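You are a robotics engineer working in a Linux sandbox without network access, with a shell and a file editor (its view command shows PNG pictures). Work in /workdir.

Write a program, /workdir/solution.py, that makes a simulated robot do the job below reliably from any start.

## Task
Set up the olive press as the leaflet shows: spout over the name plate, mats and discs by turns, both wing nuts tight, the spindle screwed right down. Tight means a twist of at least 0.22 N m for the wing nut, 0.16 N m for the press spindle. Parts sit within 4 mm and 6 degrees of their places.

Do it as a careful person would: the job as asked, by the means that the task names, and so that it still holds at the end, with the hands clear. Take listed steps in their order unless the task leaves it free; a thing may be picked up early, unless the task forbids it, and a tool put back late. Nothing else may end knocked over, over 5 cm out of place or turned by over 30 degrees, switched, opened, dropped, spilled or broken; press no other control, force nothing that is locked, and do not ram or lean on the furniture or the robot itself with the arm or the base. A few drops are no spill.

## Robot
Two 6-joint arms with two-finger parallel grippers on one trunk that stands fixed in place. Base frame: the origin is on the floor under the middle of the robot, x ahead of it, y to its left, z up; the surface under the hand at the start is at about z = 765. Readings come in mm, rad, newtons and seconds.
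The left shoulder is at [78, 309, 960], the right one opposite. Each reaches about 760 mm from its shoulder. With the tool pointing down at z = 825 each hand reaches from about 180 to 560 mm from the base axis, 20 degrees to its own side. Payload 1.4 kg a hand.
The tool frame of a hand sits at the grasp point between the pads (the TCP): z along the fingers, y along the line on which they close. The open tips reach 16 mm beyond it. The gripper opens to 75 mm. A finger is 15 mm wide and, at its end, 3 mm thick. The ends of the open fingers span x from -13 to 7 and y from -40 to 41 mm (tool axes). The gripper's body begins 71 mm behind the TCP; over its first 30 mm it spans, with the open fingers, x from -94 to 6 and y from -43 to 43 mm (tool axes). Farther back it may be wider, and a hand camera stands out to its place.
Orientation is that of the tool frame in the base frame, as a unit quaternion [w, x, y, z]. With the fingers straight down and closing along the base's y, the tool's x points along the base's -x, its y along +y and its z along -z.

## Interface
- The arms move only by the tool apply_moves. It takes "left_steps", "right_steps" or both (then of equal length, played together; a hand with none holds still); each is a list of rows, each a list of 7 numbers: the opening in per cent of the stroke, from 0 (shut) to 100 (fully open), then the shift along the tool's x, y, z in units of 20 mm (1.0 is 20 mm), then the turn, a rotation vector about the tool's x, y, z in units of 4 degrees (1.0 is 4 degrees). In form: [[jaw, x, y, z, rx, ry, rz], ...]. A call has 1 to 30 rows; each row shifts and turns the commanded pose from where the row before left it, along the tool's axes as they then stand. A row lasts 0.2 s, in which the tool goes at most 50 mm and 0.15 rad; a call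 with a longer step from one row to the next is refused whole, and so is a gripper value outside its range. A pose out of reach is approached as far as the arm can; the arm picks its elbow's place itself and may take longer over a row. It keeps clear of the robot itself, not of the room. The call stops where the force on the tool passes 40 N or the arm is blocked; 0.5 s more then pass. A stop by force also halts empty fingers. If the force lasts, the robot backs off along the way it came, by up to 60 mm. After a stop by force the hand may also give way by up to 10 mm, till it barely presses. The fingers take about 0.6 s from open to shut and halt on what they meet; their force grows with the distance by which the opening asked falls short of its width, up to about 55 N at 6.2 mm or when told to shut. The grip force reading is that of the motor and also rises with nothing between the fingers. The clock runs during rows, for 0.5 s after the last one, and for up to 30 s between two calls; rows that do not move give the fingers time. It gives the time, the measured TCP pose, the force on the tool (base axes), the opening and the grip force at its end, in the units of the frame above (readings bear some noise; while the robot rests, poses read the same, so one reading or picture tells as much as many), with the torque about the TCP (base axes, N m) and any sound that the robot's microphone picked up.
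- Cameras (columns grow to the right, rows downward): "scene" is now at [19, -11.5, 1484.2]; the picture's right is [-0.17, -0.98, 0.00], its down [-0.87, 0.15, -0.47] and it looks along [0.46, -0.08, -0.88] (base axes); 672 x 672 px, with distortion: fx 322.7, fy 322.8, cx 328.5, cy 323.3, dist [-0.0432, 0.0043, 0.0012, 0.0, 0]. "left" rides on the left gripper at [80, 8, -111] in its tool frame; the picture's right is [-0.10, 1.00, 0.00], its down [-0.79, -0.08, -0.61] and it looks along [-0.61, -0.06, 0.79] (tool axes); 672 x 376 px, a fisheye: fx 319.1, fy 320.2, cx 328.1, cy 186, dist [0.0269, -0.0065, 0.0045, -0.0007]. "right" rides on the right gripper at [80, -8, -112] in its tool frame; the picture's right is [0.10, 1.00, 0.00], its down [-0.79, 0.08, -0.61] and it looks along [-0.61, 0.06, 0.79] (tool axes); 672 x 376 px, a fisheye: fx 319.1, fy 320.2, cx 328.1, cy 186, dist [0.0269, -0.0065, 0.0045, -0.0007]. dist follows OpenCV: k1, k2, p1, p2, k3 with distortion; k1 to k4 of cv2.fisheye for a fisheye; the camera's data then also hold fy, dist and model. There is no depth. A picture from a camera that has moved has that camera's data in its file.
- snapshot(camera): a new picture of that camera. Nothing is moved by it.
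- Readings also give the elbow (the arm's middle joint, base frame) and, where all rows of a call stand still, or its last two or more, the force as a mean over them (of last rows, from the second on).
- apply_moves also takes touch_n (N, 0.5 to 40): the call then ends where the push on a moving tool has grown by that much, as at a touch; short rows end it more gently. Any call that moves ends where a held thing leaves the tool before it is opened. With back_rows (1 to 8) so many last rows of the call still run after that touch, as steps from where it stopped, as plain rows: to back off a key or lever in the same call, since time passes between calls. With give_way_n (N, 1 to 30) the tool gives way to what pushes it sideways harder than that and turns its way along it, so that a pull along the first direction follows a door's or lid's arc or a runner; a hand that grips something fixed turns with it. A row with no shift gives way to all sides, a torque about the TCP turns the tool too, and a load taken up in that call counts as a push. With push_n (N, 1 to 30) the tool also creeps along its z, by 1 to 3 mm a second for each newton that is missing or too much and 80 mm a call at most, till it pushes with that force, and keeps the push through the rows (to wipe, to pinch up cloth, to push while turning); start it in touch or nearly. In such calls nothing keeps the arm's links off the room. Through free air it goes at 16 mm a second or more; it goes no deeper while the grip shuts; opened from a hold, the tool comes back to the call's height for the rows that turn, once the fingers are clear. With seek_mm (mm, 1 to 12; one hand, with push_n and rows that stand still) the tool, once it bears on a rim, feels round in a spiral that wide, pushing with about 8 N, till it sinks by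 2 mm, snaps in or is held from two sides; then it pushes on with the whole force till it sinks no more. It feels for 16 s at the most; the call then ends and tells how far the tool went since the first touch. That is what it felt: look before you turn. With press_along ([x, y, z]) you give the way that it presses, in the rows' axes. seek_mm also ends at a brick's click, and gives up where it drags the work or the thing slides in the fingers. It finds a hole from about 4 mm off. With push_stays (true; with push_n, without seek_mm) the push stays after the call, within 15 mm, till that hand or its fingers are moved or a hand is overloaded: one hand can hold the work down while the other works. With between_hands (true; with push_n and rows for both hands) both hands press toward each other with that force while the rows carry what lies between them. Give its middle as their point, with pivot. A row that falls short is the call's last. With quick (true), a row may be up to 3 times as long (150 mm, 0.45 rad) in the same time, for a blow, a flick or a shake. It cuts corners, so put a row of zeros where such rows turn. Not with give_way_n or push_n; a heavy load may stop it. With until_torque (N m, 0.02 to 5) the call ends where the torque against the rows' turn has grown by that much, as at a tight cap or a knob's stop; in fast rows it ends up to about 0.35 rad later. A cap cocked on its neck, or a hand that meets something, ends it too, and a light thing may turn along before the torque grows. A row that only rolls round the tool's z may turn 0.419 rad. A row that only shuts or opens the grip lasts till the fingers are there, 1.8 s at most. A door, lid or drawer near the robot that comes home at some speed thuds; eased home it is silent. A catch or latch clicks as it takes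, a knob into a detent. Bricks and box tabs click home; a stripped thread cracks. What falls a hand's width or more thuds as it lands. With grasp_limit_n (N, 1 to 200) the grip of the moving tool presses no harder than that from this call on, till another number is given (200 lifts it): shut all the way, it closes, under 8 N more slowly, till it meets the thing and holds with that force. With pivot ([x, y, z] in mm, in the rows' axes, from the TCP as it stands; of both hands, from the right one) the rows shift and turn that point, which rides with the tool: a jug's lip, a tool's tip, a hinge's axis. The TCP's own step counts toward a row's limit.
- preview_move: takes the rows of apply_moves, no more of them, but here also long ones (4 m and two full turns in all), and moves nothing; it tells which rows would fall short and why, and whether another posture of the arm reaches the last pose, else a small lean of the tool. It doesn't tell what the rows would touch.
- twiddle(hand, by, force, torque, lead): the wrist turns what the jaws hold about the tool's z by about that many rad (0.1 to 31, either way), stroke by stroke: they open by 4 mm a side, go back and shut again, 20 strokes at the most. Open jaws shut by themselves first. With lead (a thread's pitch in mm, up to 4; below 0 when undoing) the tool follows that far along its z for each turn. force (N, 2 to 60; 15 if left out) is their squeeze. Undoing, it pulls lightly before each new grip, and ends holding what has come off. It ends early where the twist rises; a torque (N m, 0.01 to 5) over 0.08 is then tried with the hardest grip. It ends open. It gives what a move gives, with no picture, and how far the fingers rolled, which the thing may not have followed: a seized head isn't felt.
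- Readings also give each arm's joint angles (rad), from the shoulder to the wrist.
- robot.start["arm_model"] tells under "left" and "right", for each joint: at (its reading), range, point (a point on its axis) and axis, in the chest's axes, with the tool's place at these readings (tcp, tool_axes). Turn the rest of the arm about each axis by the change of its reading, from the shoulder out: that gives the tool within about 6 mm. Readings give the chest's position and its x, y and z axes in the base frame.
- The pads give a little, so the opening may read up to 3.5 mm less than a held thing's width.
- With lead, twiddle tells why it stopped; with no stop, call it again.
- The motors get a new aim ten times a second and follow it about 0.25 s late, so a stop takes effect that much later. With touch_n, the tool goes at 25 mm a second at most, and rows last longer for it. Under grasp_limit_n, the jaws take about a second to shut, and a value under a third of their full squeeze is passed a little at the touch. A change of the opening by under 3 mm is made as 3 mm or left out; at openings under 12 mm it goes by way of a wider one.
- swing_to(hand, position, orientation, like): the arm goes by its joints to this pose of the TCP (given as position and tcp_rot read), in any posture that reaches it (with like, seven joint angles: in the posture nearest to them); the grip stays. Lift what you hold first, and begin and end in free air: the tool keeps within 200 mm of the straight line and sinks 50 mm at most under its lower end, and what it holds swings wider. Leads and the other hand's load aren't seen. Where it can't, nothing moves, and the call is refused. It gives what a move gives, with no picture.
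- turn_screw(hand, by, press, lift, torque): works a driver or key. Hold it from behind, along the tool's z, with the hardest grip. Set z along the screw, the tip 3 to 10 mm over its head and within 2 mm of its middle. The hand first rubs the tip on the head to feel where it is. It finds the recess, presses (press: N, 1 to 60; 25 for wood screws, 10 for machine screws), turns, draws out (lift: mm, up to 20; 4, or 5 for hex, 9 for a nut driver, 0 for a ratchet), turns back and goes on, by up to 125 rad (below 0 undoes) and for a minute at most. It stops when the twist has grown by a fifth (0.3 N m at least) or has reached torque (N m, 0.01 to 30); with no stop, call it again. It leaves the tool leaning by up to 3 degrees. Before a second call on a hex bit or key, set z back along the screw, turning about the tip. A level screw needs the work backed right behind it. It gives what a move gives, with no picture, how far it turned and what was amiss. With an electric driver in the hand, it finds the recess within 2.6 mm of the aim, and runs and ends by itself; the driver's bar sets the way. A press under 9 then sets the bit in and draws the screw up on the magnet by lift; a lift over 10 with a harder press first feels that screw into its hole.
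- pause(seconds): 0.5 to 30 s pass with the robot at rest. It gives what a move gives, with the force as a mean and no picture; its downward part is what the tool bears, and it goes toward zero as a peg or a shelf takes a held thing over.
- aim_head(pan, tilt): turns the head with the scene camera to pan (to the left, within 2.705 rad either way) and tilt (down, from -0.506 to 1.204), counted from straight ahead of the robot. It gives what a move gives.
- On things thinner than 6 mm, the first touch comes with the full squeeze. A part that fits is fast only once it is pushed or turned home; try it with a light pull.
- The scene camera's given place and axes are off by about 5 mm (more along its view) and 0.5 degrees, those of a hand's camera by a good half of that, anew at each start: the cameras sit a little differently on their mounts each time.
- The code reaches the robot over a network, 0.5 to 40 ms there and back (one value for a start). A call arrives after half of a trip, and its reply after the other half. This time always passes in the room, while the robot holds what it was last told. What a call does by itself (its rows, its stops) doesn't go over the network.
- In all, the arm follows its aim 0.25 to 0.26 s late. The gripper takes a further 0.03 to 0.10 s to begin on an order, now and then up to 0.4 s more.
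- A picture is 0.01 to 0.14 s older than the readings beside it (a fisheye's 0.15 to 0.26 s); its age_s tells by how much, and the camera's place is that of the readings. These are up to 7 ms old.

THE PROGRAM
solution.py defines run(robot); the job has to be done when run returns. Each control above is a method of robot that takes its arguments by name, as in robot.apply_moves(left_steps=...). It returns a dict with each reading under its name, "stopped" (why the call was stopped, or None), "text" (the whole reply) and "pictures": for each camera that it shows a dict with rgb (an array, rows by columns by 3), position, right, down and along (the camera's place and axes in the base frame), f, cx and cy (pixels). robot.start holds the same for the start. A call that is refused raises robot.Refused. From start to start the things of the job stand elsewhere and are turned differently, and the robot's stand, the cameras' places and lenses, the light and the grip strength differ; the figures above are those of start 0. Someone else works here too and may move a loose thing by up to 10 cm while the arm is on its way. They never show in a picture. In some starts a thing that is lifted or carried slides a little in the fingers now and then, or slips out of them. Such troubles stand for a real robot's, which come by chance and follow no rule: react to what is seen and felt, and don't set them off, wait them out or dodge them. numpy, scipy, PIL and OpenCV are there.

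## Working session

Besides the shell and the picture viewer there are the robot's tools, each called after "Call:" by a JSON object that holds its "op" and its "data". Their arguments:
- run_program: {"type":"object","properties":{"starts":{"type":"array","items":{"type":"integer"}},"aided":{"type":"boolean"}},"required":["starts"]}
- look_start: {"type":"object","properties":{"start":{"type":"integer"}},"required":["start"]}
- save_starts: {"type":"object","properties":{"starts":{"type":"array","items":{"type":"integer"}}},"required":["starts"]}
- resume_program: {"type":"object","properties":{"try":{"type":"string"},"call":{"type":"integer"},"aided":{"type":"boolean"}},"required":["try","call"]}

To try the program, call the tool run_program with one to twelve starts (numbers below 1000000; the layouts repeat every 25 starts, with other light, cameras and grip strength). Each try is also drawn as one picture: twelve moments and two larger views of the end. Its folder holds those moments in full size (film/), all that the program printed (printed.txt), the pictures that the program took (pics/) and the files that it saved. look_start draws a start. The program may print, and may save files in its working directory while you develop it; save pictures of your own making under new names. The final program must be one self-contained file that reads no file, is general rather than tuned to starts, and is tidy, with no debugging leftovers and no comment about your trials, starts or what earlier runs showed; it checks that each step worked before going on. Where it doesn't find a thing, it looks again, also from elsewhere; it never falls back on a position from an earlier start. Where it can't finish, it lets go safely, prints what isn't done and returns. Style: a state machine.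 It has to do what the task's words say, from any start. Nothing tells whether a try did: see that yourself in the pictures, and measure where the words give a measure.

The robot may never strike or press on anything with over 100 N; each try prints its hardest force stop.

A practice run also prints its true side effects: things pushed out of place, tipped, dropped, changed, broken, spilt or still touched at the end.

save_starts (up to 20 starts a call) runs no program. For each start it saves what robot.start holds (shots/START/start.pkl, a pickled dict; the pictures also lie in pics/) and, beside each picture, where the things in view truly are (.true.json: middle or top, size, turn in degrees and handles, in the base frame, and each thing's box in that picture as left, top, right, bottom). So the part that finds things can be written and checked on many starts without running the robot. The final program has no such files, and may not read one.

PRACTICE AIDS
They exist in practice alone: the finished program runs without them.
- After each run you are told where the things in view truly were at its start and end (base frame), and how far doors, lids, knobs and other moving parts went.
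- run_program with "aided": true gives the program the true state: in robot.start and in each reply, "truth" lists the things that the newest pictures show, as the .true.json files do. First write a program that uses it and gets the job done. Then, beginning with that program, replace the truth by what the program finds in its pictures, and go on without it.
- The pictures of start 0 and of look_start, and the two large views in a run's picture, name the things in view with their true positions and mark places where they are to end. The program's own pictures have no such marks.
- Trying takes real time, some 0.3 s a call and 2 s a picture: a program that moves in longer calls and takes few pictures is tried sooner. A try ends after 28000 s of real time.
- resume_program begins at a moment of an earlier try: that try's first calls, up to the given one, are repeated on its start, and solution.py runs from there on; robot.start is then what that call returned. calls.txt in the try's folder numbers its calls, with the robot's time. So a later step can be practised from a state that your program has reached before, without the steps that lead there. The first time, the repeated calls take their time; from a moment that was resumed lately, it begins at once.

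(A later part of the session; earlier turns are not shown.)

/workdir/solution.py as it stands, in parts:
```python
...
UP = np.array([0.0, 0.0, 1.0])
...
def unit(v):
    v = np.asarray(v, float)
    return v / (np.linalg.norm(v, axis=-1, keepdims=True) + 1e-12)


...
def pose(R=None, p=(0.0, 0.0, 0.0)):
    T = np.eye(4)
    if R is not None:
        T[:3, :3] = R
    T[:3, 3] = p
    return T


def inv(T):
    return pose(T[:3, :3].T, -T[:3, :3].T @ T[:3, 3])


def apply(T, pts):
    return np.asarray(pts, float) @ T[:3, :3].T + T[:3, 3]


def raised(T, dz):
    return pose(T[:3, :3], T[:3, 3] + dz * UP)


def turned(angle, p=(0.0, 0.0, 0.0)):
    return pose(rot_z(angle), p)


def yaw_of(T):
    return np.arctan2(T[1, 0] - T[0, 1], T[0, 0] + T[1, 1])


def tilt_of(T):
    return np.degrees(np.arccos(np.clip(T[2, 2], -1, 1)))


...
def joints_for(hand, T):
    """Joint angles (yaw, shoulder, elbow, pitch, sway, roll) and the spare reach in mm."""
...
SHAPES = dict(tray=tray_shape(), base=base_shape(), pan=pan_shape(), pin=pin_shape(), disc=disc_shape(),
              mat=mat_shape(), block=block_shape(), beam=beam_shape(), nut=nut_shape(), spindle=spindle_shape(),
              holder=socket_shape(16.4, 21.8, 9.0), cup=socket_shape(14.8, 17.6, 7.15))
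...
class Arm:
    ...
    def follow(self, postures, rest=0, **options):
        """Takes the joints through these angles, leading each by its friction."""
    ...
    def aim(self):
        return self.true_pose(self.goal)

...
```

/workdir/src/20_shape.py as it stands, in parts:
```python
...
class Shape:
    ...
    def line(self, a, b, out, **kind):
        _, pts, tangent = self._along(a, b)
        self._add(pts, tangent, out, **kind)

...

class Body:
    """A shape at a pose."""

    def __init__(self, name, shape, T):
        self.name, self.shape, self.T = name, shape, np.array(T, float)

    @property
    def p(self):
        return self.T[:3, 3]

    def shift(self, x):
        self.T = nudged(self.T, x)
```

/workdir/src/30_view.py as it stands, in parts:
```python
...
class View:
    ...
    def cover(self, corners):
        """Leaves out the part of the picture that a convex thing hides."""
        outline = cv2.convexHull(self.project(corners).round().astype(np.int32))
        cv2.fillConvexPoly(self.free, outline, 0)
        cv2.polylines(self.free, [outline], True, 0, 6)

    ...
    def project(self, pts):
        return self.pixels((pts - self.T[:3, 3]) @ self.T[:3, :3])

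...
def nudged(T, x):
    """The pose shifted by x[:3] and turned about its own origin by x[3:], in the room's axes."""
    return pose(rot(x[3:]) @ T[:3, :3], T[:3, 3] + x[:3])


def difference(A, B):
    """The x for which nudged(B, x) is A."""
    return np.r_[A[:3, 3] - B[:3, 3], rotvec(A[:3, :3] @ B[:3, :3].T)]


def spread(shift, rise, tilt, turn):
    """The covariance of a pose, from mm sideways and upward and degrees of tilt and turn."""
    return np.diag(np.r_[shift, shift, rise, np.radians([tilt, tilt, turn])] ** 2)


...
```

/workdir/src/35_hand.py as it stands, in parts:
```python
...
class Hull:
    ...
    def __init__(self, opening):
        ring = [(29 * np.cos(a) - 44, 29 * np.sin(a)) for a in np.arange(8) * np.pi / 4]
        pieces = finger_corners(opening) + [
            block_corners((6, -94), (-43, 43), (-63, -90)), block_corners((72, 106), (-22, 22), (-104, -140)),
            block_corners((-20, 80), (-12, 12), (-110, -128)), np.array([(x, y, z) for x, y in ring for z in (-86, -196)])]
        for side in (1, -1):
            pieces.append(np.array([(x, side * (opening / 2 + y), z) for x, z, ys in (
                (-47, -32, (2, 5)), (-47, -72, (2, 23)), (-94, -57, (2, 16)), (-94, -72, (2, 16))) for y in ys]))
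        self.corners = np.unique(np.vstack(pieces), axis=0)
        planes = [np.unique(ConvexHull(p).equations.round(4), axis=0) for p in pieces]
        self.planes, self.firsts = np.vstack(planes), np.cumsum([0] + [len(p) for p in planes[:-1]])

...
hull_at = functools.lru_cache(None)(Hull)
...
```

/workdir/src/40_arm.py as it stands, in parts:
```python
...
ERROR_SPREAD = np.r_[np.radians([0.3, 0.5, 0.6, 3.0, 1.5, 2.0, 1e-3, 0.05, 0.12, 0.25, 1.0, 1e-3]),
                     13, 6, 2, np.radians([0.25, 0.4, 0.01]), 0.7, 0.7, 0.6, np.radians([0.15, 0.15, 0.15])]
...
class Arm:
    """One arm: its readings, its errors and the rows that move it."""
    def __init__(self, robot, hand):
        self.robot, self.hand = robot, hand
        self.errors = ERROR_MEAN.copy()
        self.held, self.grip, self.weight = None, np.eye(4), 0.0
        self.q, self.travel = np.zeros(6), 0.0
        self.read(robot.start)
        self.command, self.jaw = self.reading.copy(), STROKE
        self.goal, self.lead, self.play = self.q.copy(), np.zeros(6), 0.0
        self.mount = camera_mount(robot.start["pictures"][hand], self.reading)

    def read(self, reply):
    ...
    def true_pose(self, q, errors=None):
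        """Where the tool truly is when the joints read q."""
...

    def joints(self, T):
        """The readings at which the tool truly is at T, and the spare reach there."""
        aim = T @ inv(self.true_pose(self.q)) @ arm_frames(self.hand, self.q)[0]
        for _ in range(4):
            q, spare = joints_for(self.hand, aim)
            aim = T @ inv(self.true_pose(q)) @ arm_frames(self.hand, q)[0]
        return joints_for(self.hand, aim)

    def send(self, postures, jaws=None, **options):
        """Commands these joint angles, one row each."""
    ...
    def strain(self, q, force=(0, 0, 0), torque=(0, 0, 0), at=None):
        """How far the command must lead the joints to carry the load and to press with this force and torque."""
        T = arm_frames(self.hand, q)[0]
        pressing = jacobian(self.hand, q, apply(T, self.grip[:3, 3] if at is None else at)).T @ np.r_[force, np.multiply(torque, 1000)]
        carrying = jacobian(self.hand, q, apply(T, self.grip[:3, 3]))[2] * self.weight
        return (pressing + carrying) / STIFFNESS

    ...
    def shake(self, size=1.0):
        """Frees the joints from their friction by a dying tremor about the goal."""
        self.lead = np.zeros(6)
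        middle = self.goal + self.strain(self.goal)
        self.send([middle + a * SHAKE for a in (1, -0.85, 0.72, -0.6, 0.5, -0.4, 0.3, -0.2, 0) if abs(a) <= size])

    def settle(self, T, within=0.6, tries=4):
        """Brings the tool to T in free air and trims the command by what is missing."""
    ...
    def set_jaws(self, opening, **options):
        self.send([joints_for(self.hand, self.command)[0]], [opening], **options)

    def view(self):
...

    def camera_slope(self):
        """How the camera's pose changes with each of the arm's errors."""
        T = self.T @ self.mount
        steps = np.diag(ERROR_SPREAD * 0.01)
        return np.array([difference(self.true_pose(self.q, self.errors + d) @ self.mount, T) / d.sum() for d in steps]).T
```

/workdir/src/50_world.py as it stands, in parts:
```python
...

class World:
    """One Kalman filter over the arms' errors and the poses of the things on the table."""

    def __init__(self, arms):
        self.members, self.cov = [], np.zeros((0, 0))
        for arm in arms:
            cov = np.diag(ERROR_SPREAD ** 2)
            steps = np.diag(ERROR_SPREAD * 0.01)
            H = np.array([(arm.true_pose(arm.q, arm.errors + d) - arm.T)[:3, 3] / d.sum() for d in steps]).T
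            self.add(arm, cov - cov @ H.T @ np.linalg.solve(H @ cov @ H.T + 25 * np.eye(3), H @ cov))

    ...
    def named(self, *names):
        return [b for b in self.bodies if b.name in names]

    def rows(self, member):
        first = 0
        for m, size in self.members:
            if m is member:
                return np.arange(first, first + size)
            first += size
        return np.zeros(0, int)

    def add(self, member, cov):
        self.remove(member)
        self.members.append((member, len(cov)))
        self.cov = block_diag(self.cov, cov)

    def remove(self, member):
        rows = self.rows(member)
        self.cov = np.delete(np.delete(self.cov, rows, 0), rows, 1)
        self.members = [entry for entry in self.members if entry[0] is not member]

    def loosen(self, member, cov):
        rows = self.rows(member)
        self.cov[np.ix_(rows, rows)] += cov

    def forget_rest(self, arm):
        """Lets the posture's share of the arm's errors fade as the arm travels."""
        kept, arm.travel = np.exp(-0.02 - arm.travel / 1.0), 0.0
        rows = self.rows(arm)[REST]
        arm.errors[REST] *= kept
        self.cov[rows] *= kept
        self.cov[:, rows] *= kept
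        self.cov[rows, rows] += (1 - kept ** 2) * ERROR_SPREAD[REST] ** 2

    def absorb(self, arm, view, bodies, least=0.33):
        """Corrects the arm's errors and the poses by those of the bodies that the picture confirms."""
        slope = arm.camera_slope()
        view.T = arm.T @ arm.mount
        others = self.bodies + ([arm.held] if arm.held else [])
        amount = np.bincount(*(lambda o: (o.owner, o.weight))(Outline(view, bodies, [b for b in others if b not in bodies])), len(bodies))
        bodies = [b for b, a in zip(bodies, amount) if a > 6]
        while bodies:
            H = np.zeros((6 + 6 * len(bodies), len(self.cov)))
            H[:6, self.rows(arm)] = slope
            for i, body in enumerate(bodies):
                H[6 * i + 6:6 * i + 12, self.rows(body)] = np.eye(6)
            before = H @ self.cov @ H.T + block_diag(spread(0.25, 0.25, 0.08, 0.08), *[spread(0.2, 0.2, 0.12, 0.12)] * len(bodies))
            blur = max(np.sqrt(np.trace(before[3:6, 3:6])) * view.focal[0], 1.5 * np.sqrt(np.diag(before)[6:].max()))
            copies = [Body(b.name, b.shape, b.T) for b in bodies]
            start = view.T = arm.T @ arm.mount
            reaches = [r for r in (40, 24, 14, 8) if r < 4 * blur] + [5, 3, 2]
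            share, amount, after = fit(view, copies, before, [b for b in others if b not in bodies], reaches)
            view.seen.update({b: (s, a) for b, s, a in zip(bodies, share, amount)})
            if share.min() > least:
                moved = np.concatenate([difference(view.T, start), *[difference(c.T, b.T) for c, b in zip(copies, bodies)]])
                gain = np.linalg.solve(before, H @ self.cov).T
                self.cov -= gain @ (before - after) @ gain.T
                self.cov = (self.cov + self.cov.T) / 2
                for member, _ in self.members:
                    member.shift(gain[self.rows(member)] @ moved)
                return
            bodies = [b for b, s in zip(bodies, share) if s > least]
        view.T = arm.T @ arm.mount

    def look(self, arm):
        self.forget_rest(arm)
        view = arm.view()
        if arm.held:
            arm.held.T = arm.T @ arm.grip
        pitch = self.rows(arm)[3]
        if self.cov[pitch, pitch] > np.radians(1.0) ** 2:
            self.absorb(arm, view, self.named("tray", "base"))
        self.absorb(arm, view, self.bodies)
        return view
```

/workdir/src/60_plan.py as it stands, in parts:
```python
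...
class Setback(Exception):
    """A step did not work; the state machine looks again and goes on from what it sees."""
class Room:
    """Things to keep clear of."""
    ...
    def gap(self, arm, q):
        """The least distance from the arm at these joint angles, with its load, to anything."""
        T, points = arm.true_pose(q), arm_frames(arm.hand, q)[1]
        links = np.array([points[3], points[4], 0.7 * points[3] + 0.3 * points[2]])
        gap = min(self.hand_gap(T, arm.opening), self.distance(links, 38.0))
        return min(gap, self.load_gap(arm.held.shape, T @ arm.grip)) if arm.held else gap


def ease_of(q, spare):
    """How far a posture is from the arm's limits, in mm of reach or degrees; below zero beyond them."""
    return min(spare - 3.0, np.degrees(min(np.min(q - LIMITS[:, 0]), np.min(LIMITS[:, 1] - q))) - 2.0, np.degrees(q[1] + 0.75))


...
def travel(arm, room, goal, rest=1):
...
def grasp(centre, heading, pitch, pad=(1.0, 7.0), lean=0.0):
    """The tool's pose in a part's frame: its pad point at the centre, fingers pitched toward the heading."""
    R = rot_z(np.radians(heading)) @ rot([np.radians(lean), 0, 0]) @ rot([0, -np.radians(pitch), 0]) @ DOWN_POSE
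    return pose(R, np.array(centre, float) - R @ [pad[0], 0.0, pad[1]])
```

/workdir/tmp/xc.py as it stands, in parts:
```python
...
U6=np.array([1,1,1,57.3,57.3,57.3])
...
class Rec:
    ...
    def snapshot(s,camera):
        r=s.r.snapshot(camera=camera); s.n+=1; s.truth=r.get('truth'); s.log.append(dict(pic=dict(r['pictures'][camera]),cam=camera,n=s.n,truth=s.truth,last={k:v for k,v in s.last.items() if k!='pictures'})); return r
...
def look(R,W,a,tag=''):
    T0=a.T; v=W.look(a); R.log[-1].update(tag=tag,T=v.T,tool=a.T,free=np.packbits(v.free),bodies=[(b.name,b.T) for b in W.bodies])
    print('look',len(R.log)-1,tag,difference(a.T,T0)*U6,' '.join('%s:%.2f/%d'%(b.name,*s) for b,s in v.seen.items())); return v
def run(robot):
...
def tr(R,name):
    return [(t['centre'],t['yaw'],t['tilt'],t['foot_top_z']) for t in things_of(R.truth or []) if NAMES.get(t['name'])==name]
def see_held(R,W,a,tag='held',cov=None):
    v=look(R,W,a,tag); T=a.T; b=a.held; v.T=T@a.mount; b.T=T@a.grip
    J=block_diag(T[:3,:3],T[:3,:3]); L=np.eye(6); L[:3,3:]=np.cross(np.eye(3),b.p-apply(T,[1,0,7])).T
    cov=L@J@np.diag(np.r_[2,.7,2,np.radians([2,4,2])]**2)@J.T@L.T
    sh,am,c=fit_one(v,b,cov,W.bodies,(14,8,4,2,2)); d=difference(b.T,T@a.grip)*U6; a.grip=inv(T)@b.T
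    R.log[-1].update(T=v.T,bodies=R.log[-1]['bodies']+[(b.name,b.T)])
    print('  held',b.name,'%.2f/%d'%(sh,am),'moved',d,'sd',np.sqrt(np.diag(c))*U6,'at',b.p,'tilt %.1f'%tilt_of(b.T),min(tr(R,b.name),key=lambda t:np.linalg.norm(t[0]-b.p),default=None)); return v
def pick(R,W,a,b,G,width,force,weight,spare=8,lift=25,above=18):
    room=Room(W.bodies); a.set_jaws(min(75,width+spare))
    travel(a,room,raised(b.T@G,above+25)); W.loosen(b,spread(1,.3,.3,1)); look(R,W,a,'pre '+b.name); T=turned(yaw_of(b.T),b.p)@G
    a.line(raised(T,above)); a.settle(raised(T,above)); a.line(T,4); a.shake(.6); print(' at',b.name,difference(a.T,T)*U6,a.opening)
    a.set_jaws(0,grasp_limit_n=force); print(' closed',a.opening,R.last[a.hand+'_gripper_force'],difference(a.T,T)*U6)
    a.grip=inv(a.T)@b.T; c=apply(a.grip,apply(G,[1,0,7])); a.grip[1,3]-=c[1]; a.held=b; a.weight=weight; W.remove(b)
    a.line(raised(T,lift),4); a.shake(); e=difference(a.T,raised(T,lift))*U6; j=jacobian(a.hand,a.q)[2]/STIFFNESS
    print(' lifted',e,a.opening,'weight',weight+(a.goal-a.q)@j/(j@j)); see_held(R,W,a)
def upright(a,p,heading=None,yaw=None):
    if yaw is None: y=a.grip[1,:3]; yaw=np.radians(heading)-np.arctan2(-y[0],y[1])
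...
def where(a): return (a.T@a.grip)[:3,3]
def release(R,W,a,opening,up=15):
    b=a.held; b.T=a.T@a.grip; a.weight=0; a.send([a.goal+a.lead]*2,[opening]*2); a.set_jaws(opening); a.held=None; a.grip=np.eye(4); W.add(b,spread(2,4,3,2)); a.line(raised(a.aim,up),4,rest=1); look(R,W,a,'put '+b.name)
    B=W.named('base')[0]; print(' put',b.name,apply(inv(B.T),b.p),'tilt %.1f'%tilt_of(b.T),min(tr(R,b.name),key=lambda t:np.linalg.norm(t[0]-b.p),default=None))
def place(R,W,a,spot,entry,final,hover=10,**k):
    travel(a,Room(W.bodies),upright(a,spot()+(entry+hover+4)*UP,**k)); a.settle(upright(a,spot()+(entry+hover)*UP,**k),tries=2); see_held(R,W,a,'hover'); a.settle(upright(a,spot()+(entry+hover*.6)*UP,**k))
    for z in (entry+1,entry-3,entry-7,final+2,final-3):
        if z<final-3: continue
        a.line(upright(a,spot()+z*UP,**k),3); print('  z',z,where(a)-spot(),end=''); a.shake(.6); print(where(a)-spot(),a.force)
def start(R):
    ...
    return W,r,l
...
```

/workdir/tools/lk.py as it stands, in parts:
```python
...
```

View /workdir/tmp/m.png

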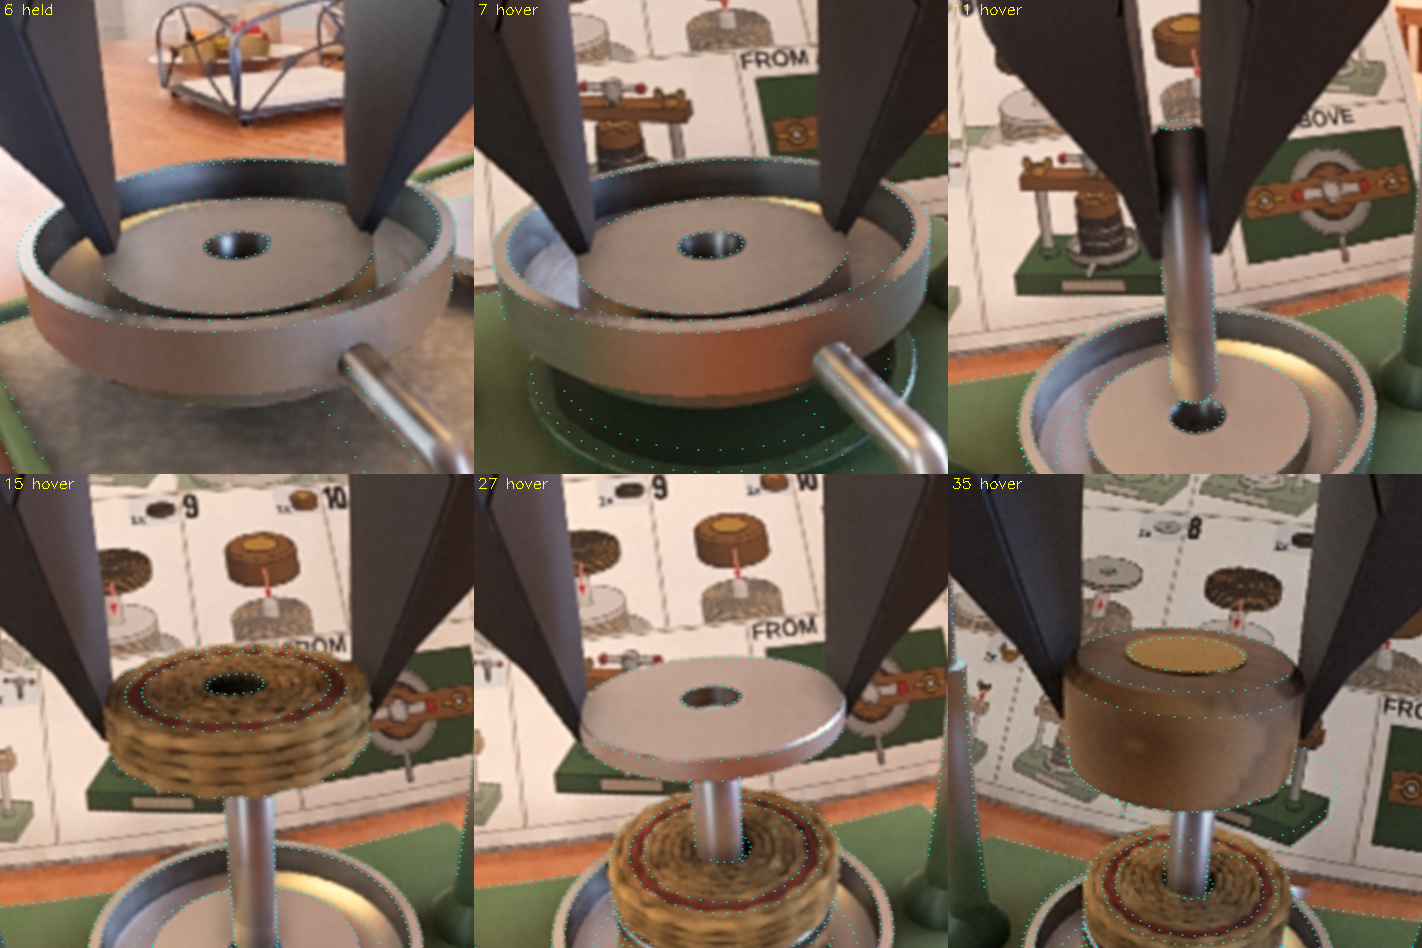

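```bash
cd /workdir && python - <<'E'
s=open('src/20_shape.py').read()
i=s.index('class Body:')
s=s[:i]+'''class Body:
    """A shape at a pose, in the room or on the tool of the arm that holds it."""

    def __init__(self, name, shape, T):
        self.name, self.shape, self.local, self.holder = name, shape, np.array(T, float), None

    @property
    def T(self):
        return self.holder.T @ self.local if self.holder else self.local

    @T.setter
    def T(self, T):
        self.local = inv(self.holder.T) @ T if self.holder else T

    @property
    def p(self):
        return self.T[:3, 3]

    def shift(self, x):
        self.local = nudged(self.local, x)

    def copy(self, T=None):
        return Body(self.name, self.shape, self.T if T is None else T)
'''
open('src/20_shape.py','w').write(s)
s=open('src/40_arm.py').read()
s=s.replace("self.held, self.grip, self.weight = None, np.eye(4), 0.0","self.held, self.weight = None, 0.0")
s=s.replace('''    def joints(self, T):''','''    @property
    def grip(self):
        return self.held.local if self.held else np.eye(4)

    def joints(self, T):''')
i=s.index('    def camera_slope')
s=s[:i]+'''    def slope(self, local):
        """How the pose of something on the tool changes with each of the arm's errors."""
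        T = self.T @ local
        steps = np.diag(ERROR_SPREAD * 0.01)
        return np.array([difference(self.true_pose(self.q, self.errors + d) @ local, T) / d.sum() for d in steps]).T
'''
open('src/40_arm.py','w').write(s)
s=open('src/35_hand.py').read()
s=s.replace("        self.corners = np.unique(np.vstack(pieces), axis=0)","        self.pieces, self.corners = pieces, np.unique(np.vstack(pieces), axis=0)")
open('src/35_hand.py','w').write(s)
s=open('src/50_world.py').read()
s=s.replace("""            cov = np.diag(ERROR_SPREAD ** 2)
            steps = np.diag(ERROR_SPREAD * 0.01)
            H = np.array([(arm.true_pose(arm.q, arm.errors + d) - arm.T)[:3, 3] / d.sum() for d in steps]).T
""","""            cov, H = np.diag(ERROR_SPREAD ** 2), arm.slope(np.eye(4))[:3]
""").replace("self.members, self.cov = [], np.zeros((0, 0))","self.arms, self.members, self.cov = list(arms), [], np.zeros((0, 0))")
s=s.replace("slope = arm.camera_slope()","slope = arm.slope(arm.mount)").replace("others = self.bodies + ([arm.held] if arm.held else [])","others = self.bodies")
s=s.replace("""                H[6 * i + 6:6 * i + 12, self.rows(body)] = np.eye(6)
""","""                H[6 * i + 6:6 * i + 12, self.rows(body)] = np.kron(np.eye(2), body.holder.T[:3, :3]) if body.holder else np.eye(6)
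                if body.holder:
                    H[6 * i + 6:6 * i + 12, self.rows(body.holder)] = body.holder.slope(body.local)
""").replace("[Body(b.name, b.shape, b.T) for b in bodies]","[b.copy() for b in bodies]")
s=s.replace("""        if arm.held:
            arm.held.T = arm.T @ arm.grip
""","""        for other in self.arms:
            for corners in hull_at(round(other.opening)).pieces if other is not arm else ():
                view.cover(apply(other.T, corners))
""")
s=s.replace('''    def forget_rest(''','''    def attach(self, body, arm, grip, cov):
        body.holder, body.local, arm.held = arm, grip, body
        self.add(body, cov)

    def detach(self, arm, cov):
        body, T = arm.held, arm.held.T
        body.holder, body.local, arm.held, arm.weight = None, T, None, 0.0
        self.add(body, cov)

    def forget_rest(''')
s=s.replace('''class World:''','''def about(point, origin, cov):
    """The covariance of a pose at origin whose turns, as given in cov, are about another point."""
    L = np.eye(6)
    L[:3, 3:] = np.cross(np.eye(3), np.subtract(origin, point)).T
    return L @ cov @ L.T


def slippage(grip, size):
    """The covariance of a thing's slip between the pads."""
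    return about((1, 0, 7), grip[:3, 3], np.diag(np.r_[1, 0.3, 1, np.radians([0.7, 2, 1.2])] ** 2) * size ** 2)


class World:''')
open('src/50_world.py','w').write(s)
s=open('src/30_view.py').read()
s=s.replace("""        outline = cv2.convexHull(self.project(corners).round().astype(np.int32))
""","""        if np.all(apply(inv(self.T), corners)[:, 2] < 0):
            return
        outline = cv2.convexHull(self.project(corners).round().astype(np.int32))
""")
open('src/30_view.py','w').write(s)
s=open('tmp/xc.py').read()
i=s.index('def see_held'); j=s.index('def pick')
s=s[:i]+'''def see_held(R,W,a,tag='held',both=False,size=.7):
    b=a.held; W.loosen(b,slippage(a.grip,size))
    for c in [a]+[x for x in W.arms if x is not a and both]:
        T=b.T; v=look(R,W,c,tag); print('  held',b.name,v.seen.get(b),'moved',difference(b.T,T)*U6,'at',b.p,'tilt %.1f yaw %.1f'%(tilt_of(b.T),np.degrees(yaw_of(b.T))),min(tr(R,b.name),key=lambda t:np.linalg.norm(t[0]-b.p),default=None))
def save(R,W):
    print('calls',R.n); pickle.dump((W.cov,[(m.hand,{k:v for k,v in m.__dict__.items() if k not in('robot','held')}) if isinstance(m,Arm) else (m.name,m.local,m.holder and m.holder.hand) for m,_ in W.members]),open('state%d.pkl'%R.n,'wb'))
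def load(R,blob):
    import base64
    cov,M=pickle.loads(base64.b64decode(blob)); A={}
    for h,d in M[:2]: a=A[h]=Arm.__new__(Arm); a.__dict__.update(d,robot=R,held=None)
    W=World(A.values())
    for n,T,h in M[2:]:
        b=Body(n,SHAPES[n],T); W.add(b,np.eye(6))
        if h: b.holder=A[h]; A[h].held=b
    W.cov=cov; return W,A['right'],A['left']
'''+s[j:]
s=s.replace("a.grip=inv(a.T)@b.T; c=apply(a.grip,apply(G,[1,0,7])); a.grip[1,3]-=c[1]; a.held=b; a.weight=weight; W.remove(b)","g=inv(a.T)@b.T; g[1,3]-=apply(g,apply(G,[1,0,7]))[1]; W.attach(b,a,g,slippage(g,.8)); a.weight=weight")
s=s.replace("b=a.held; b.T=a.T@a.grip; a.weight=0; ","b=a.held; W.detach(a,spread(2,4,3,2)); ").replace(" a.held=None; a.grip=np.eye(4); W.add(b,spread(2,4,3,2));","")
s=s.replace("    print('look',len(R.log)-1,tag,difference(a.T,T0)*U6,' '.join('%s:%.2f/%d'%(b.name,*s) for b,s in v.seen.items())); return v","    print('[%d]'%(len(R.log)-1),end=''); R.log[-1]['seen']=[(b.name,*s) for b,s in v.seen.items()]; v.seen={b:(round(float(s[0]),2),int(s[1])) for b,s in v.seen.items()}; return v")
open('tmp/xc.py','w').write(s)
E
cat >> src/60_plan.py <<'E'


def vantage(arm, room, target, eyes):
    """A tool pose with the camera at the first workable of these places and the target beside or below the fingers."""
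    for eye in eyes:
        best = (0.0, None)
        for heading, pitch in itertools.product(range(-90, 91, 10), (0, 10, 20, 30, 40)):
            R = grasp((0, 0, 0), heading, pitch)[:3, :3]
            T = pose(R, eye - R @ arm.mount[:3, 3])
            x, y, z = unit(apply(inv(T @ arm.mount), target))
            across, below = np.degrees(np.arctan2([abs(x), -y], z))
            freedom = min(max(across - 28, below - 6), 50 - across, 27 - below, below + 12)
            if freedom > 2 and ease_of(*joints_for(arm.hand, T)) > 8:
                q, spare = arm.joints(T)
                score = min(freedom, 9) + 0.2 * min(ease_of(q, spare), 25)
                if score > best[0] and ease_of(q, spare) > 0 and room.gap(arm, q) > 25:
                    best = (score, T)
        if best[1] is not None:
            return best[1]
    raise Setback("no place to look from")


def around(target, bearing, rise, distance):
    bearing, rise = np.radians([bearing, rise])
    return target + distance * np.array([np.cos(bearing) * np.cos(rise), np.sin(bearing) * np.cos(rise), np.sin(rise)])
E
cat >> tmp/xc.py <<'E'
def helper(R,W,a,p):
    s=1 if a.hand=='left' else -1; a.set_jaws(75); room=Room([b for b in W.bodies if not b.holder]); T=vantage(a,room,p,[around(p,s*az,el,d) for d in(260,300) for az in(115,130) for el in(18,28)]); travel(a,room,T); look(R,W,a,'helper'); print('helper',T[:3,3],np.degrees(a.q))
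def rm(W): return Room([b for b in W.bodies if not b.holder])
E
sed -i 's/travel(a,Room(W.bodies),upright/travel(a,rm(W),upright/; s/see_held(R,W,a,.hover.)/see_held(R,W,a,"hover",True)/' tmp/xc.py
cat > tmp/x13.py <<'E'
def main(R):
    W,r,l=start(R); B=W.named('base')[0]; helper(R,W,l,B.p+150*UP)
    beam=W.named('beam')[0]; pick(R,W,r,beam,grasp((0,0,14),90,0,(0,5)),32,40,1,spare=14,above=20) if 0 else None
    best=[]
    for hd in(90,-90):
      for y in(0,-20,-35,20,35):
        for t in(0,10,20,30,40):
          G=grasp((0,y,14),hd,t,(0,5))
          for flip in(0,np.pi):
            best.append((min(ease_of(*r.joints(T@G)) for T in(beam.T,raised(B.T,176)@turned(flip))),hd,y,t,flip))
    best.sort(reverse=True); print(best[:8]); _,hd,y,t,flip=next(b for b in best if abs(b[2])<=20 and b[3]<=30)
    pick(R,W,r,beam,grasp((0,y,14),hd,t,(0,5)),32,40,1,spare=14,above=20)
    place(R,W,r,lambda:B.p,162,132,yaw=yaw_of(B.T)+flip); release(R,W,r,50,25); save(R,W)
    nut=W.named('nut')[0]; hd=0 if abs(yaw_of(nut.T))<np.pi/2 else 180
    pick(R,W,r,nut,grasp((0,0,12.5),hd,25),21,25,.3,spare=16,above=22)
    spot=lambda:apply(B.T,[0,-75,0]); k=dict(heading=60)
    travel(r,rm(W),upright(r,spot()+176*UP,**k)); r.settle(upright(r,spot()+170*UP,**k)); see_held(R,W,r,'hover',True); r.settle(upright(r,spot()+167*UP,**k)); save(R,W)
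    for z in(163,161,159,157): r.line(upright(r,spot()+z*UP,**k),3); r.shake(.6); print(z,where(r)-spot(),r.force)
    look(R,W,l,'on post'); print(tr(R,'nut')); z=where(r)[2]-spot()[2]
    for hd in range(50,-40,-10):
        T=upright(r,spot()+z*UP,heading=hd); q=r.joints(T)[0]; r.goal=q; r.send([q+r.strain(q,(0,0,-3))]); print(hd,where(r)-spot(),difference(r.T,T)[3:]*57.3,r.force,r.torque)
    look(R,W,l,'on post'); print(tr(R,'nut')); release(R,W,r,50,25); print(R.last['text'])
E
cat src/*.py tmp/xc.py tmp/x13.py > solution.py
```

```text
(no output)
```

Call:
{"op": "run_program", "data": {"starts": [10], "aided": true}}

```text
start 10: the program ran to its end; ended at 162 s after 100 calls; force stops 0; side effects: none; picture: runs/013_start10/film.png
truly, at the start (base frame, mm): olive press base middle [511.0, -60.0, 846.0], turned -90.0 degrees; oil pan middle [336.0, 235.0, 783.0], turned -24.0 degrees; centre pin middle [327.0, 129.0, 809.0], turned -94.0 degrees; steel disc middle [517.0, 122.0, 787.0], turned -94.0 degrees; filled olive mat middle [417.0, 128.0, 791.0], turned -94.0 degrees; steel disc middle [434.0, 227.0, 787.0], turned -94.0 degrees; filled olive mat middle [529.0, 221.0, 791.0], turned -94.0 degrees; filled olive mat middle [426.0, -238.0, 791.0], turned -91.0 degrees; cross beam middle [340.0, -330.0, 791.0], turned -81.0 degrees; pressing block middle [529.0, -357.0, 786.0], turned -91.0 degrees; wing nut middle [415.0, -316.0, 784.0], turned -21.0 degrees; wing nut middle [419.0, -397.0, 784.0], turned -126.0 degrees; press spindle middle [531.0, -250.0, 803.0], turned -81.0 degrees; press part tray middle [430.0, -308.0, 780.0], turned -91.0 degrees; press part tray middle [427.0, 193.0, 778.0], turned -94.0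 degrees; wire napkin holder middle [630.0, 545.0, 811.0], turned 166.0 degrees
truly, at the end (base frame, mm): olive press base middle [511.0, -60.0, 846.0], turned -90.0 degrees; oil pan middle [336.0, 235.0, 783.0], turned -24.0 degrees; centre pin middle [327.0, 129.0, 809.0], turned -94.0 degrees; steel disc middle [517.0, 122.0, 787.0], turned -94.0 degrees; filled olive mat middle [417.0, 128.0, 791.0], turned -94.0 degrees; steel disc middle [434.0, 227.0, 787.0], turned -94.0 degrees; filled olive mat middle [529.0, 221.0, 791.0], turned -94.0 degrees; filled olive mat middle [426.0, -238.0, 791.0], turned -91.0 degrees; cross beam middle [510.0, -61.0, 907.0], turned 90.0 degrees; pressing block middle [529.0, -357.0, 786.0], turned -91.0 degrees; wing nut middle [511.0, -135.0, 936.0], turned -6.0 degrees; wing nut middle [419.0, -397.0, 784.0], turned -126.0 degrees; press spindle middle [531.0, -250.0, 803.0], turned -81.0 degrees; press part tray middle [427.0, 193.0, 778.0], turned -94.0 degrees; olive press leaflet middle [726.0, -42.0, 898.0], turned -93.0 degrees; press part tray middle [430.0, -308.0, 780.0], turned -91.0 degrees
```

```bash
cd /workdir && cat runs/013*/log.txt | cut -c1-230
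```

```text
[1][2][3][4][5]helper [516.65 116.11 939.97] [-22.4   32.09  74.31  43.49   1.21   1.38]
[(np.float64(10.618514351491843), -90, 0, 40, 3.141592653589793), (np.float64(10.12012603007358), -90, 20, 40, 3.141592653589793), (np.float64(9.42959888626762), -90, 35, 40, 3.141592653589793), (np.float64(8.29564390126859), -90,
[6] at beam [-0.97 -0.42 -0.55 -0.1   0.16 -0.09] 46.1
 closed 31.6 37.1 [ 0.66  0.76  0.19 -0.08 -0.03  0.17]
 lifted [-0.1  -0.06  0.16  0.03 -0.    0.15] 31.6 weight 1.0126145729724907
[7]  held beam (0.55, 121) moved [-1.13  0.16  0.31 -0.05  0.06 -0.14] at [ 338.7  -331.17  806.08] tilt 0.2 yaw 8.2 ([339.0, -331.0, 816.0], -82.0, 0, [805.0, 826.0])
[8]  held beam (0.55, 106) moved [-1.44 -0.72 -1.52  0.58 -0.16 -0.06] at [507.6  -60.36 930.92] tilt 0.6 yaw -179.8 ([508.0, -61.0, 941.0], 90.0, 1, [930.0, 951.0])
[9]  held beam (0.67, 91) moved [-0.2  -0.2  -0.06 -0.04 -0.19  0.01] at [507.39 -60.56 930.86] tilt 0.4 yaw -179.8 ([508.0, -61.0, 941.0], 90.0, 1, [930.0, 951.0])
  z 163 [ -3.24  -3.06 163.62][ -3.55  -2.57 162.96] [2.1 0.3 0.2]
  z 159 [ -3.24  -2.72 162.95][ -3.25  -0.91 161.53] [-6.7 -2.6 -3. ]
  z 155 [ -2.38  -2.02 162.  ][ -0.99  -1.6  153.63] [-8.5 -3.6 -4.2]
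  z 134 [ -0.55  -2.24 131.07][ -0.67  -1.89 131.31] [ 1.  -0.1 -1.5]
  z 129 [ -0.41  -1.8  131.05][ -0.57  -1.65 130.95] [ 0.   0.  -0.3]
[10] put beam [ -0.21  -1.02 131.69] tilt 1.9 ([510.0, -61.0, 907.0], 90.0, 0, [897.0, 917.0])
calls 50
[11] at nut [-0.91  1.6   0.15  0.11  0.08  0.2 ] 36.7
 closed 20.0 20.8 [-0.98  0.34  0.15  0.11  0.08 -0.  ]
 lifted [-0.05  1.47  1.27  0.09  0.1  -0.04] 20.0 weight 0.697088704569474
[12]  held nut (0.37, 47) moved [-0.58 -1.74 -0.77  0.01  0.16 -0.56] at [ 414.64 -315.9   797.19] tilt 0.2 yaw -21.5 ([415.0, -316.0, 810.0], -21.0, 0, [799.0, 821.0])
[13]  held nut (0.45, 47) moved [ 0.26  0.02 -0.    0.74 -0.23 -0.39] at [ 509.34 -131.52  932.98] tilt 0.6 yaw 59.6 ([510.0, -131.0, 946.0], 60.0, 0, [935.0, 957.0])
[14]  held nut (0.02, 6) moved [-0.15 -0.09 -0.    0.02 -0.04 -0.01] at [ 509.19 -131.61  932.98] tilt 0.6 yaw 59.6 ([510.0, -131.0, 946.0], 60.0, 0, [935.0, 957.0])
calls 77
163 [ -0.14  -0.34 163.32] [ 1.7  0.3 -0.2]
161 [  0.58  -2.48 162.77] [6.4 1.  0.4]
159 [  0.7   -1.23 159.35] [-0.8  0.1 -1.3]
157 [  0.52  -1.15 159.42] [-0.3 -0.6  0.8]
[15][([511.0, -135.0, 937.0], 84.0, 0, [926.0, 948.0]), ([419.0, -397.0, 784.0], -126.0, 0, [773.0, 795.0])]
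50 [  0.56  -1.54 158.5 ] [0.2  0.2  0.48] [1.8 1.5 2.6] [-0.12 -0.07  0.06]
40 [  0.58  -0.79 159.72] [0.09 0.08 0.37] [ 5.8 -0.1  4.5] [0.   0.09 0.11]
30 [  0.63  -1.22 159.2 ] [0.13 0.14 0.45] [1.3 0.2 3.9] [ 0.01 -0.05  0.05]
20 [  0.48  -1.76 158.94] [0.16 0.1  0.19] [5.7 2.2 4. ] [-0.06  0.07  0.11]
10 [  0.52  -2.01 158.24] [0.03 0.22 0.11] [4.9 1.1 3. ] [0.03 0.05 0.11]
0 [ -0.24  -0.52 158.6 ] [0.16 0.08 0.34] [-4.5 -1.2  0.3] [-0.06 -0.02  0.09]
-10 [ -0.38  -0.06 158.62] [-0.06  0.32  0.17] [-6.5 -3.  -1. ] [ 0.15 -0.15  0.09]
-20 [ -0.43  -0.49 157.99] [0.25 0.38 0.17] [-5.9 -2.  -0.6] [ 0.05 -0.11  0.05]
-30 [ -0.28  -0.98 158.28] [0.27 0.31 0.17] [-3.  -1.8 -0.9] [-0.05  0.01  0.1 ]
[16][([511.0, -135.0, 936.0], -6.0, 0, [925.0, 947.0]), ([419.0, -397.0, 784.0], -126.0, 0, [773.0, 795.0])]
[17] put nut [ -0.48 -75.58 159.1 ] tilt 2.9 ([511.0, -135.0, 936.0], -6.0, 0, [925.0, 947.0])
clock: 161.9
left_position: [517.9, 113.7, 942.3]
left_tcp_rot: [0.256, 0.173, 0.95, -0.044]
left_wrist_force: [-1.3, 0.0, -0.3]
left_ft_torque: [0.02, 0.03, 0.01]
left_opening: 75.0
left_gripper_force: 0.0
left_joint angles: [0.391, 0.56, 0.0, 1.297, 0.759, 1.592, 0.024]
left_elbow: [208.1, 238.8, 1184.1]
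right_position: [510.1, -137.7, 969.3]
right_tcp_rot: [0.176, 0.254, 0.95, -0.039]
right_wrist_force: [-1.7, -0.4, -0.5]
right_ft_torque: [0.01, 0.0, 0.01]
right_opening: 49.8
right_gripper_force: 0.1
right_joint angles: [0.372, 0.763, 0.0, 0.801, 1.332, 1.841, 0.86]
right_elbow: [249.0, -226.0, 1151.1]
right joints allow a turn about the tool's z of: [1.047, -2.967]
chest position: [-0.0, -0.1, 959.9]
chest axes: [[1.0, 0.0, 0.0], [0.0, 1.0, 0.0], [0.0, 0.0, 1.0]]
head pan, tilt: [-0.099, 0.976]
```

```bash
cd /workdir && python - <<'E'
import pickle,glob,numpy as np
L=pickle.load(open(glob.glob('runs/013*/log.pkl')[0],'rb'))
for i in(6,7,8,10): print(L[i]['last']['right_joint angles'])
E
head -c 1200 runs/013*/log.txt | sed -n 2p | sed 's/np.float64//g; s/3.141592653589793/pi/g'; python tools/lk.py 013_ 8,14 2 1; cp tmp/m.png tmp/m1.png; python tools/lk.py 013_ 11,12,13,17 4 3.5 50 nut; python -c "
from PIL import Image
a=Image.open('tmp/m1.png');b=Image.open('tmp/m.png');W=Image.new('RGB',(1400,a.height+b.height));W.paste(a,(0,0));W.paste(b,(0,a.height));W.save('tmp/m.png')"
```

```text
[0.103, 0.178, 0.0, 2.21, 0.771, 2.039, 1.525]
[0.098, 0.227, 0.0, 2.246, 0.689, 2.04, 1.527]
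[0.339, 0.96, 0.0, 0.539, 1.494, 1.012, -1.178]
[0.344, 0.967, 0.0, 0.581, 1.468, 1.021, -1.173]
[((10.618514351491843), -90, 0, 40, pi), ((10.12012603007358), -90, 20, 40, pi), ((9.42959888626762), -90, 35, 40, pi), ((8.29564390126859), -90, -20, 40, pi), ((4.730348653685553), -90, -35, 40, pi), ((-0.9199612321684585), -90, 35, 30, pi), ((-2.6163770509354505), 90, 35, 40, 0), ((-2.7876414844655875), -90, 20, 30, pi)]
```

View /workdir/tmp/m.png

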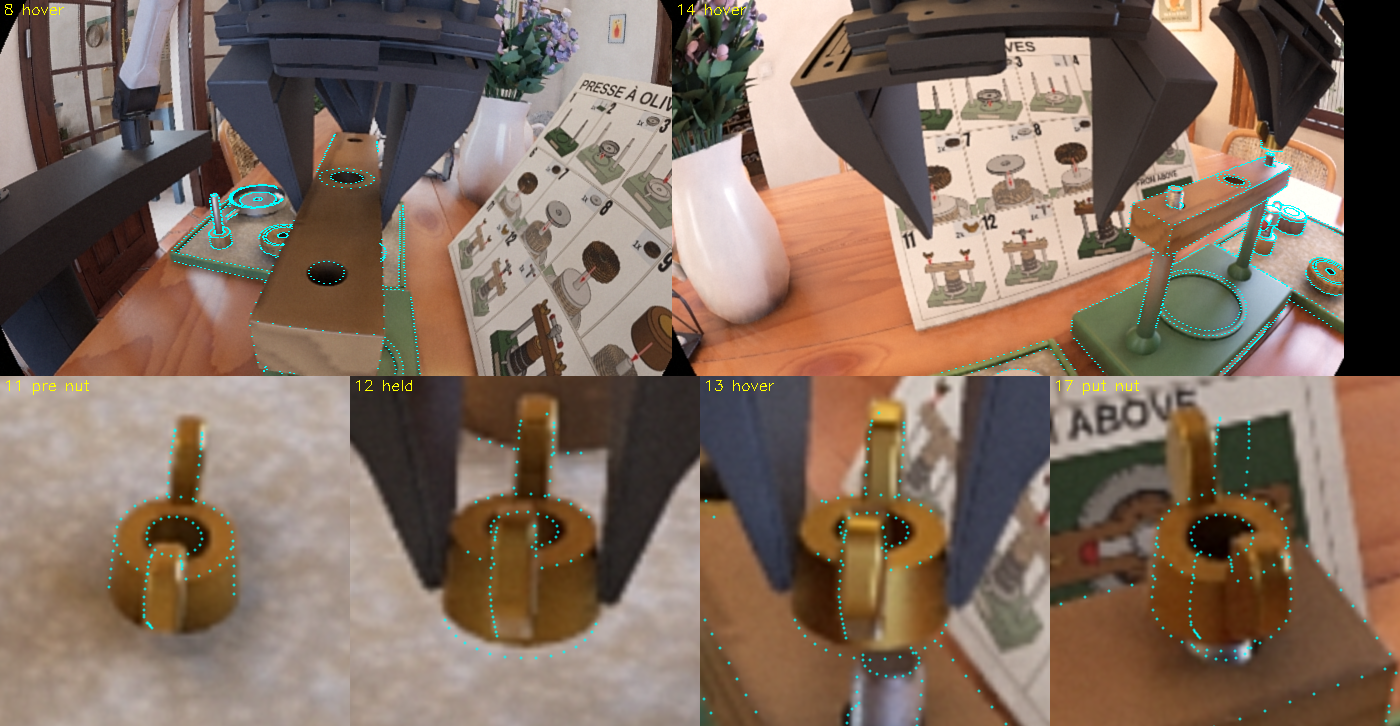

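```bash
cd /workdir && cat > tools/xb.sh <<'E'
#!/bin/bash
# xb.sh experiment.py [state.pkl]
cd /workdir; cat src/[0-6]*.py tmp/xc.py $1 > solution.py
if [ -n "$2" ]; then echo "BLOB='$(base64 -w0 $2)'" >> solution.py; fi
E
chmod +x tools/xb.sh; cat > tmp/x14.py <<'E'
def main(R):
    W,r,l=load(R,BLOB); B=W.named('base')[0]; nut=r.held
    spot=lambda:apply(B.T,[0,-75,0]); k=dict(heading=60)
    def t():
        R.snapshot('right'); return min(tr(R,'nut'),key=lambda t:-t[0][2],default=None)
    for z in(163,161,159,157,155):
        r.line(upright(r,spot()+z*UP,**k),3); print(z,where(r)-spot(),r.opening,t()); r.shake(.6); print(z,where(r)-spot(),r.opening,t())
    z=where(r)[2]-spot()[2]
    def stroke(G,y0,y1,z,step=10,each=3):
        ys=np.arange(y0-step,y1-.1,-step)
        for i in range(0,len(ys),each):
            Q=[r.joints(turned(np.radians(y),spot()+z*UP)@G)[0] for y in ys[i:i+each]]; r.goal=Q[-1]; r.send([q+r.strain(q,(0,0,-2),at=[1,0,7]) for q in Q]); e=difference(r.T,r.aim)*U6
            print('  ',ys[i:i+each][-1],e,r.opening,r.force,r.torque)
            if e[5]>1.5: return True
    G=inv(r.grip); stroke(G,60,-30,z); y=t(); print(y); release(R,W,r,56,18)
    for n in range(40):
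        z=y[0][2]-11-765; yaw=y[1]; k=int(np.floor((105-yaw)/90)); hub=k%2==0
        G=grasp((0,0,12.5 if hub else 17.5),90*k,30); T=turned(np.radians(yaw),spot()+z*UP)@G; hd=yaw+90*k
        r.line(raised(r.aim,T[2,3]-r.aim[2,3]+6)); A=r.aim; y0=np.arctan2(-A[0,1],A[1,1]); C=pose(p=spot())
        r.follow([r.joints(C@turned(a)@inv(C)@A)[0] for a in np.linspace(0,np.radians(hd)-y0,14)]); r.line(T); r.shake(.6)
        r.set_jaws(0,grasp_limit_n=15); print(n,'hub' if hub else 'tips',r.opening); done=stroke(G,yaw,yaw-(hd+30),z-.2)
        r.set_jaws(56); y=t(); print('  ->',y)
        if done: break
    save(R,W)
E
tools/xb.sh tmp/x14.py runs/013_start10/state77.pkl; sed -n 75,79p runs/013_start10/calls.txt
```

```text
75 134.1 s apply_moves
76 136.5 s apply_moves
77 138.8 s apply_moves
78 139.9 s apply_moves
79 141.6 s apply_moves
```

Call:
{"op": "resume_program", "data": {"try": "013_start10", "call": 77, "aided": true}}

```text
start 10: the program ran to its end; ended at 549 s after 274 calls; force stops 0; side effects: none; picture: runs/014_start10/film.png
truly, at the start (base frame, mm): olive press base middle [511.0, -60.0, 846.0], turned -90.0 degrees; oil pan middle [336.0, 235.0, 783.0], turned -24.0 degrees; centre pin middle [327.0, 129.0, 809.0], turned -94.0 degrees; steel disc middle [517.0, 122.0, 787.0], turned -94.0 degrees; filled olive mat middle [417.0, 128.0, 791.0], turned -94.0 degrees; steel disc middle [434.0, 227.0, 787.0], turned -94.0 degrees; filled olive mat middle [529.0, 221.0, 791.0], turned -94.0 degrees; filled olive mat middle [426.0, -238.0, 791.0], turned -91.0 degrees; cross beam middle [340.0, -330.0, 791.0], turned -81.0 degrees; pressing block middle [529.0, -357.0, 786.0], turned -91.0 degrees; wing nut middle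 [415.0, -316.0, 784.0], turned -21.0 degrees; wing nut middle [419.0, -397.0, 784.0], turned -126.0 degrees; press spindle middle [531.0, -250.0, 803.0], turned -81.0 degrees; press part tray middle [430.0, -308.0, 780.0], turned -91.0 degrees; press part tray middle [427.0, 193.0, 778.0], turned -94.0 degrees; wire napkin holder middle [630.0, 545.0, 811.0], turned 166.0 degrees
truly, at the end (base frame, mm): olive press base middle [511.0, -60.0, 846.0], turned -90.0 degrees; oil pan middle [336.0, 235.0, 783.0], turned -24.0 degrees; centre pin middle [327.0, 129.0, 809.0], turned -94.0 degrees; steel disc middle [517.0, 122.0, 787.0], turned -94.0 degrees; filled olive mat middle [417.0, 128.0, 791.0], turned -94.0 degrees; steel disc middle [434.0, 227.0, 787.0], turned -94.0 degrees; filled olive mat middle [529.0, 221.0, 791.0], turned -94.0 degrees; filled olive mat middle [426.0, -238.0, 791.0], turned -91.0 degrees; cross beam middle [511.0, -60.0, 907.0], turned 90.0 degrees; pressing block middle [529.0, -357.0, 786.0], turned -91.0 degrees; wing nut middle [511.0, -135.0, 928.0], turned 65.0 degrees; wing nut middle [419.0, -397.0, 784.0], turned -126.0 degrees; press spindle middle [531.0, -250.0, 803.0], turned -81.0 degrees; press part tray middle [427.0, 193.0, 778.0], turned -94.0 degrees; press part tray middle [430.0, -308.0, 780.0], turned -91.0 degrees; olive press leaflet middle [726.0, -42.0, 898.0], turned -93.0 degrees
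```

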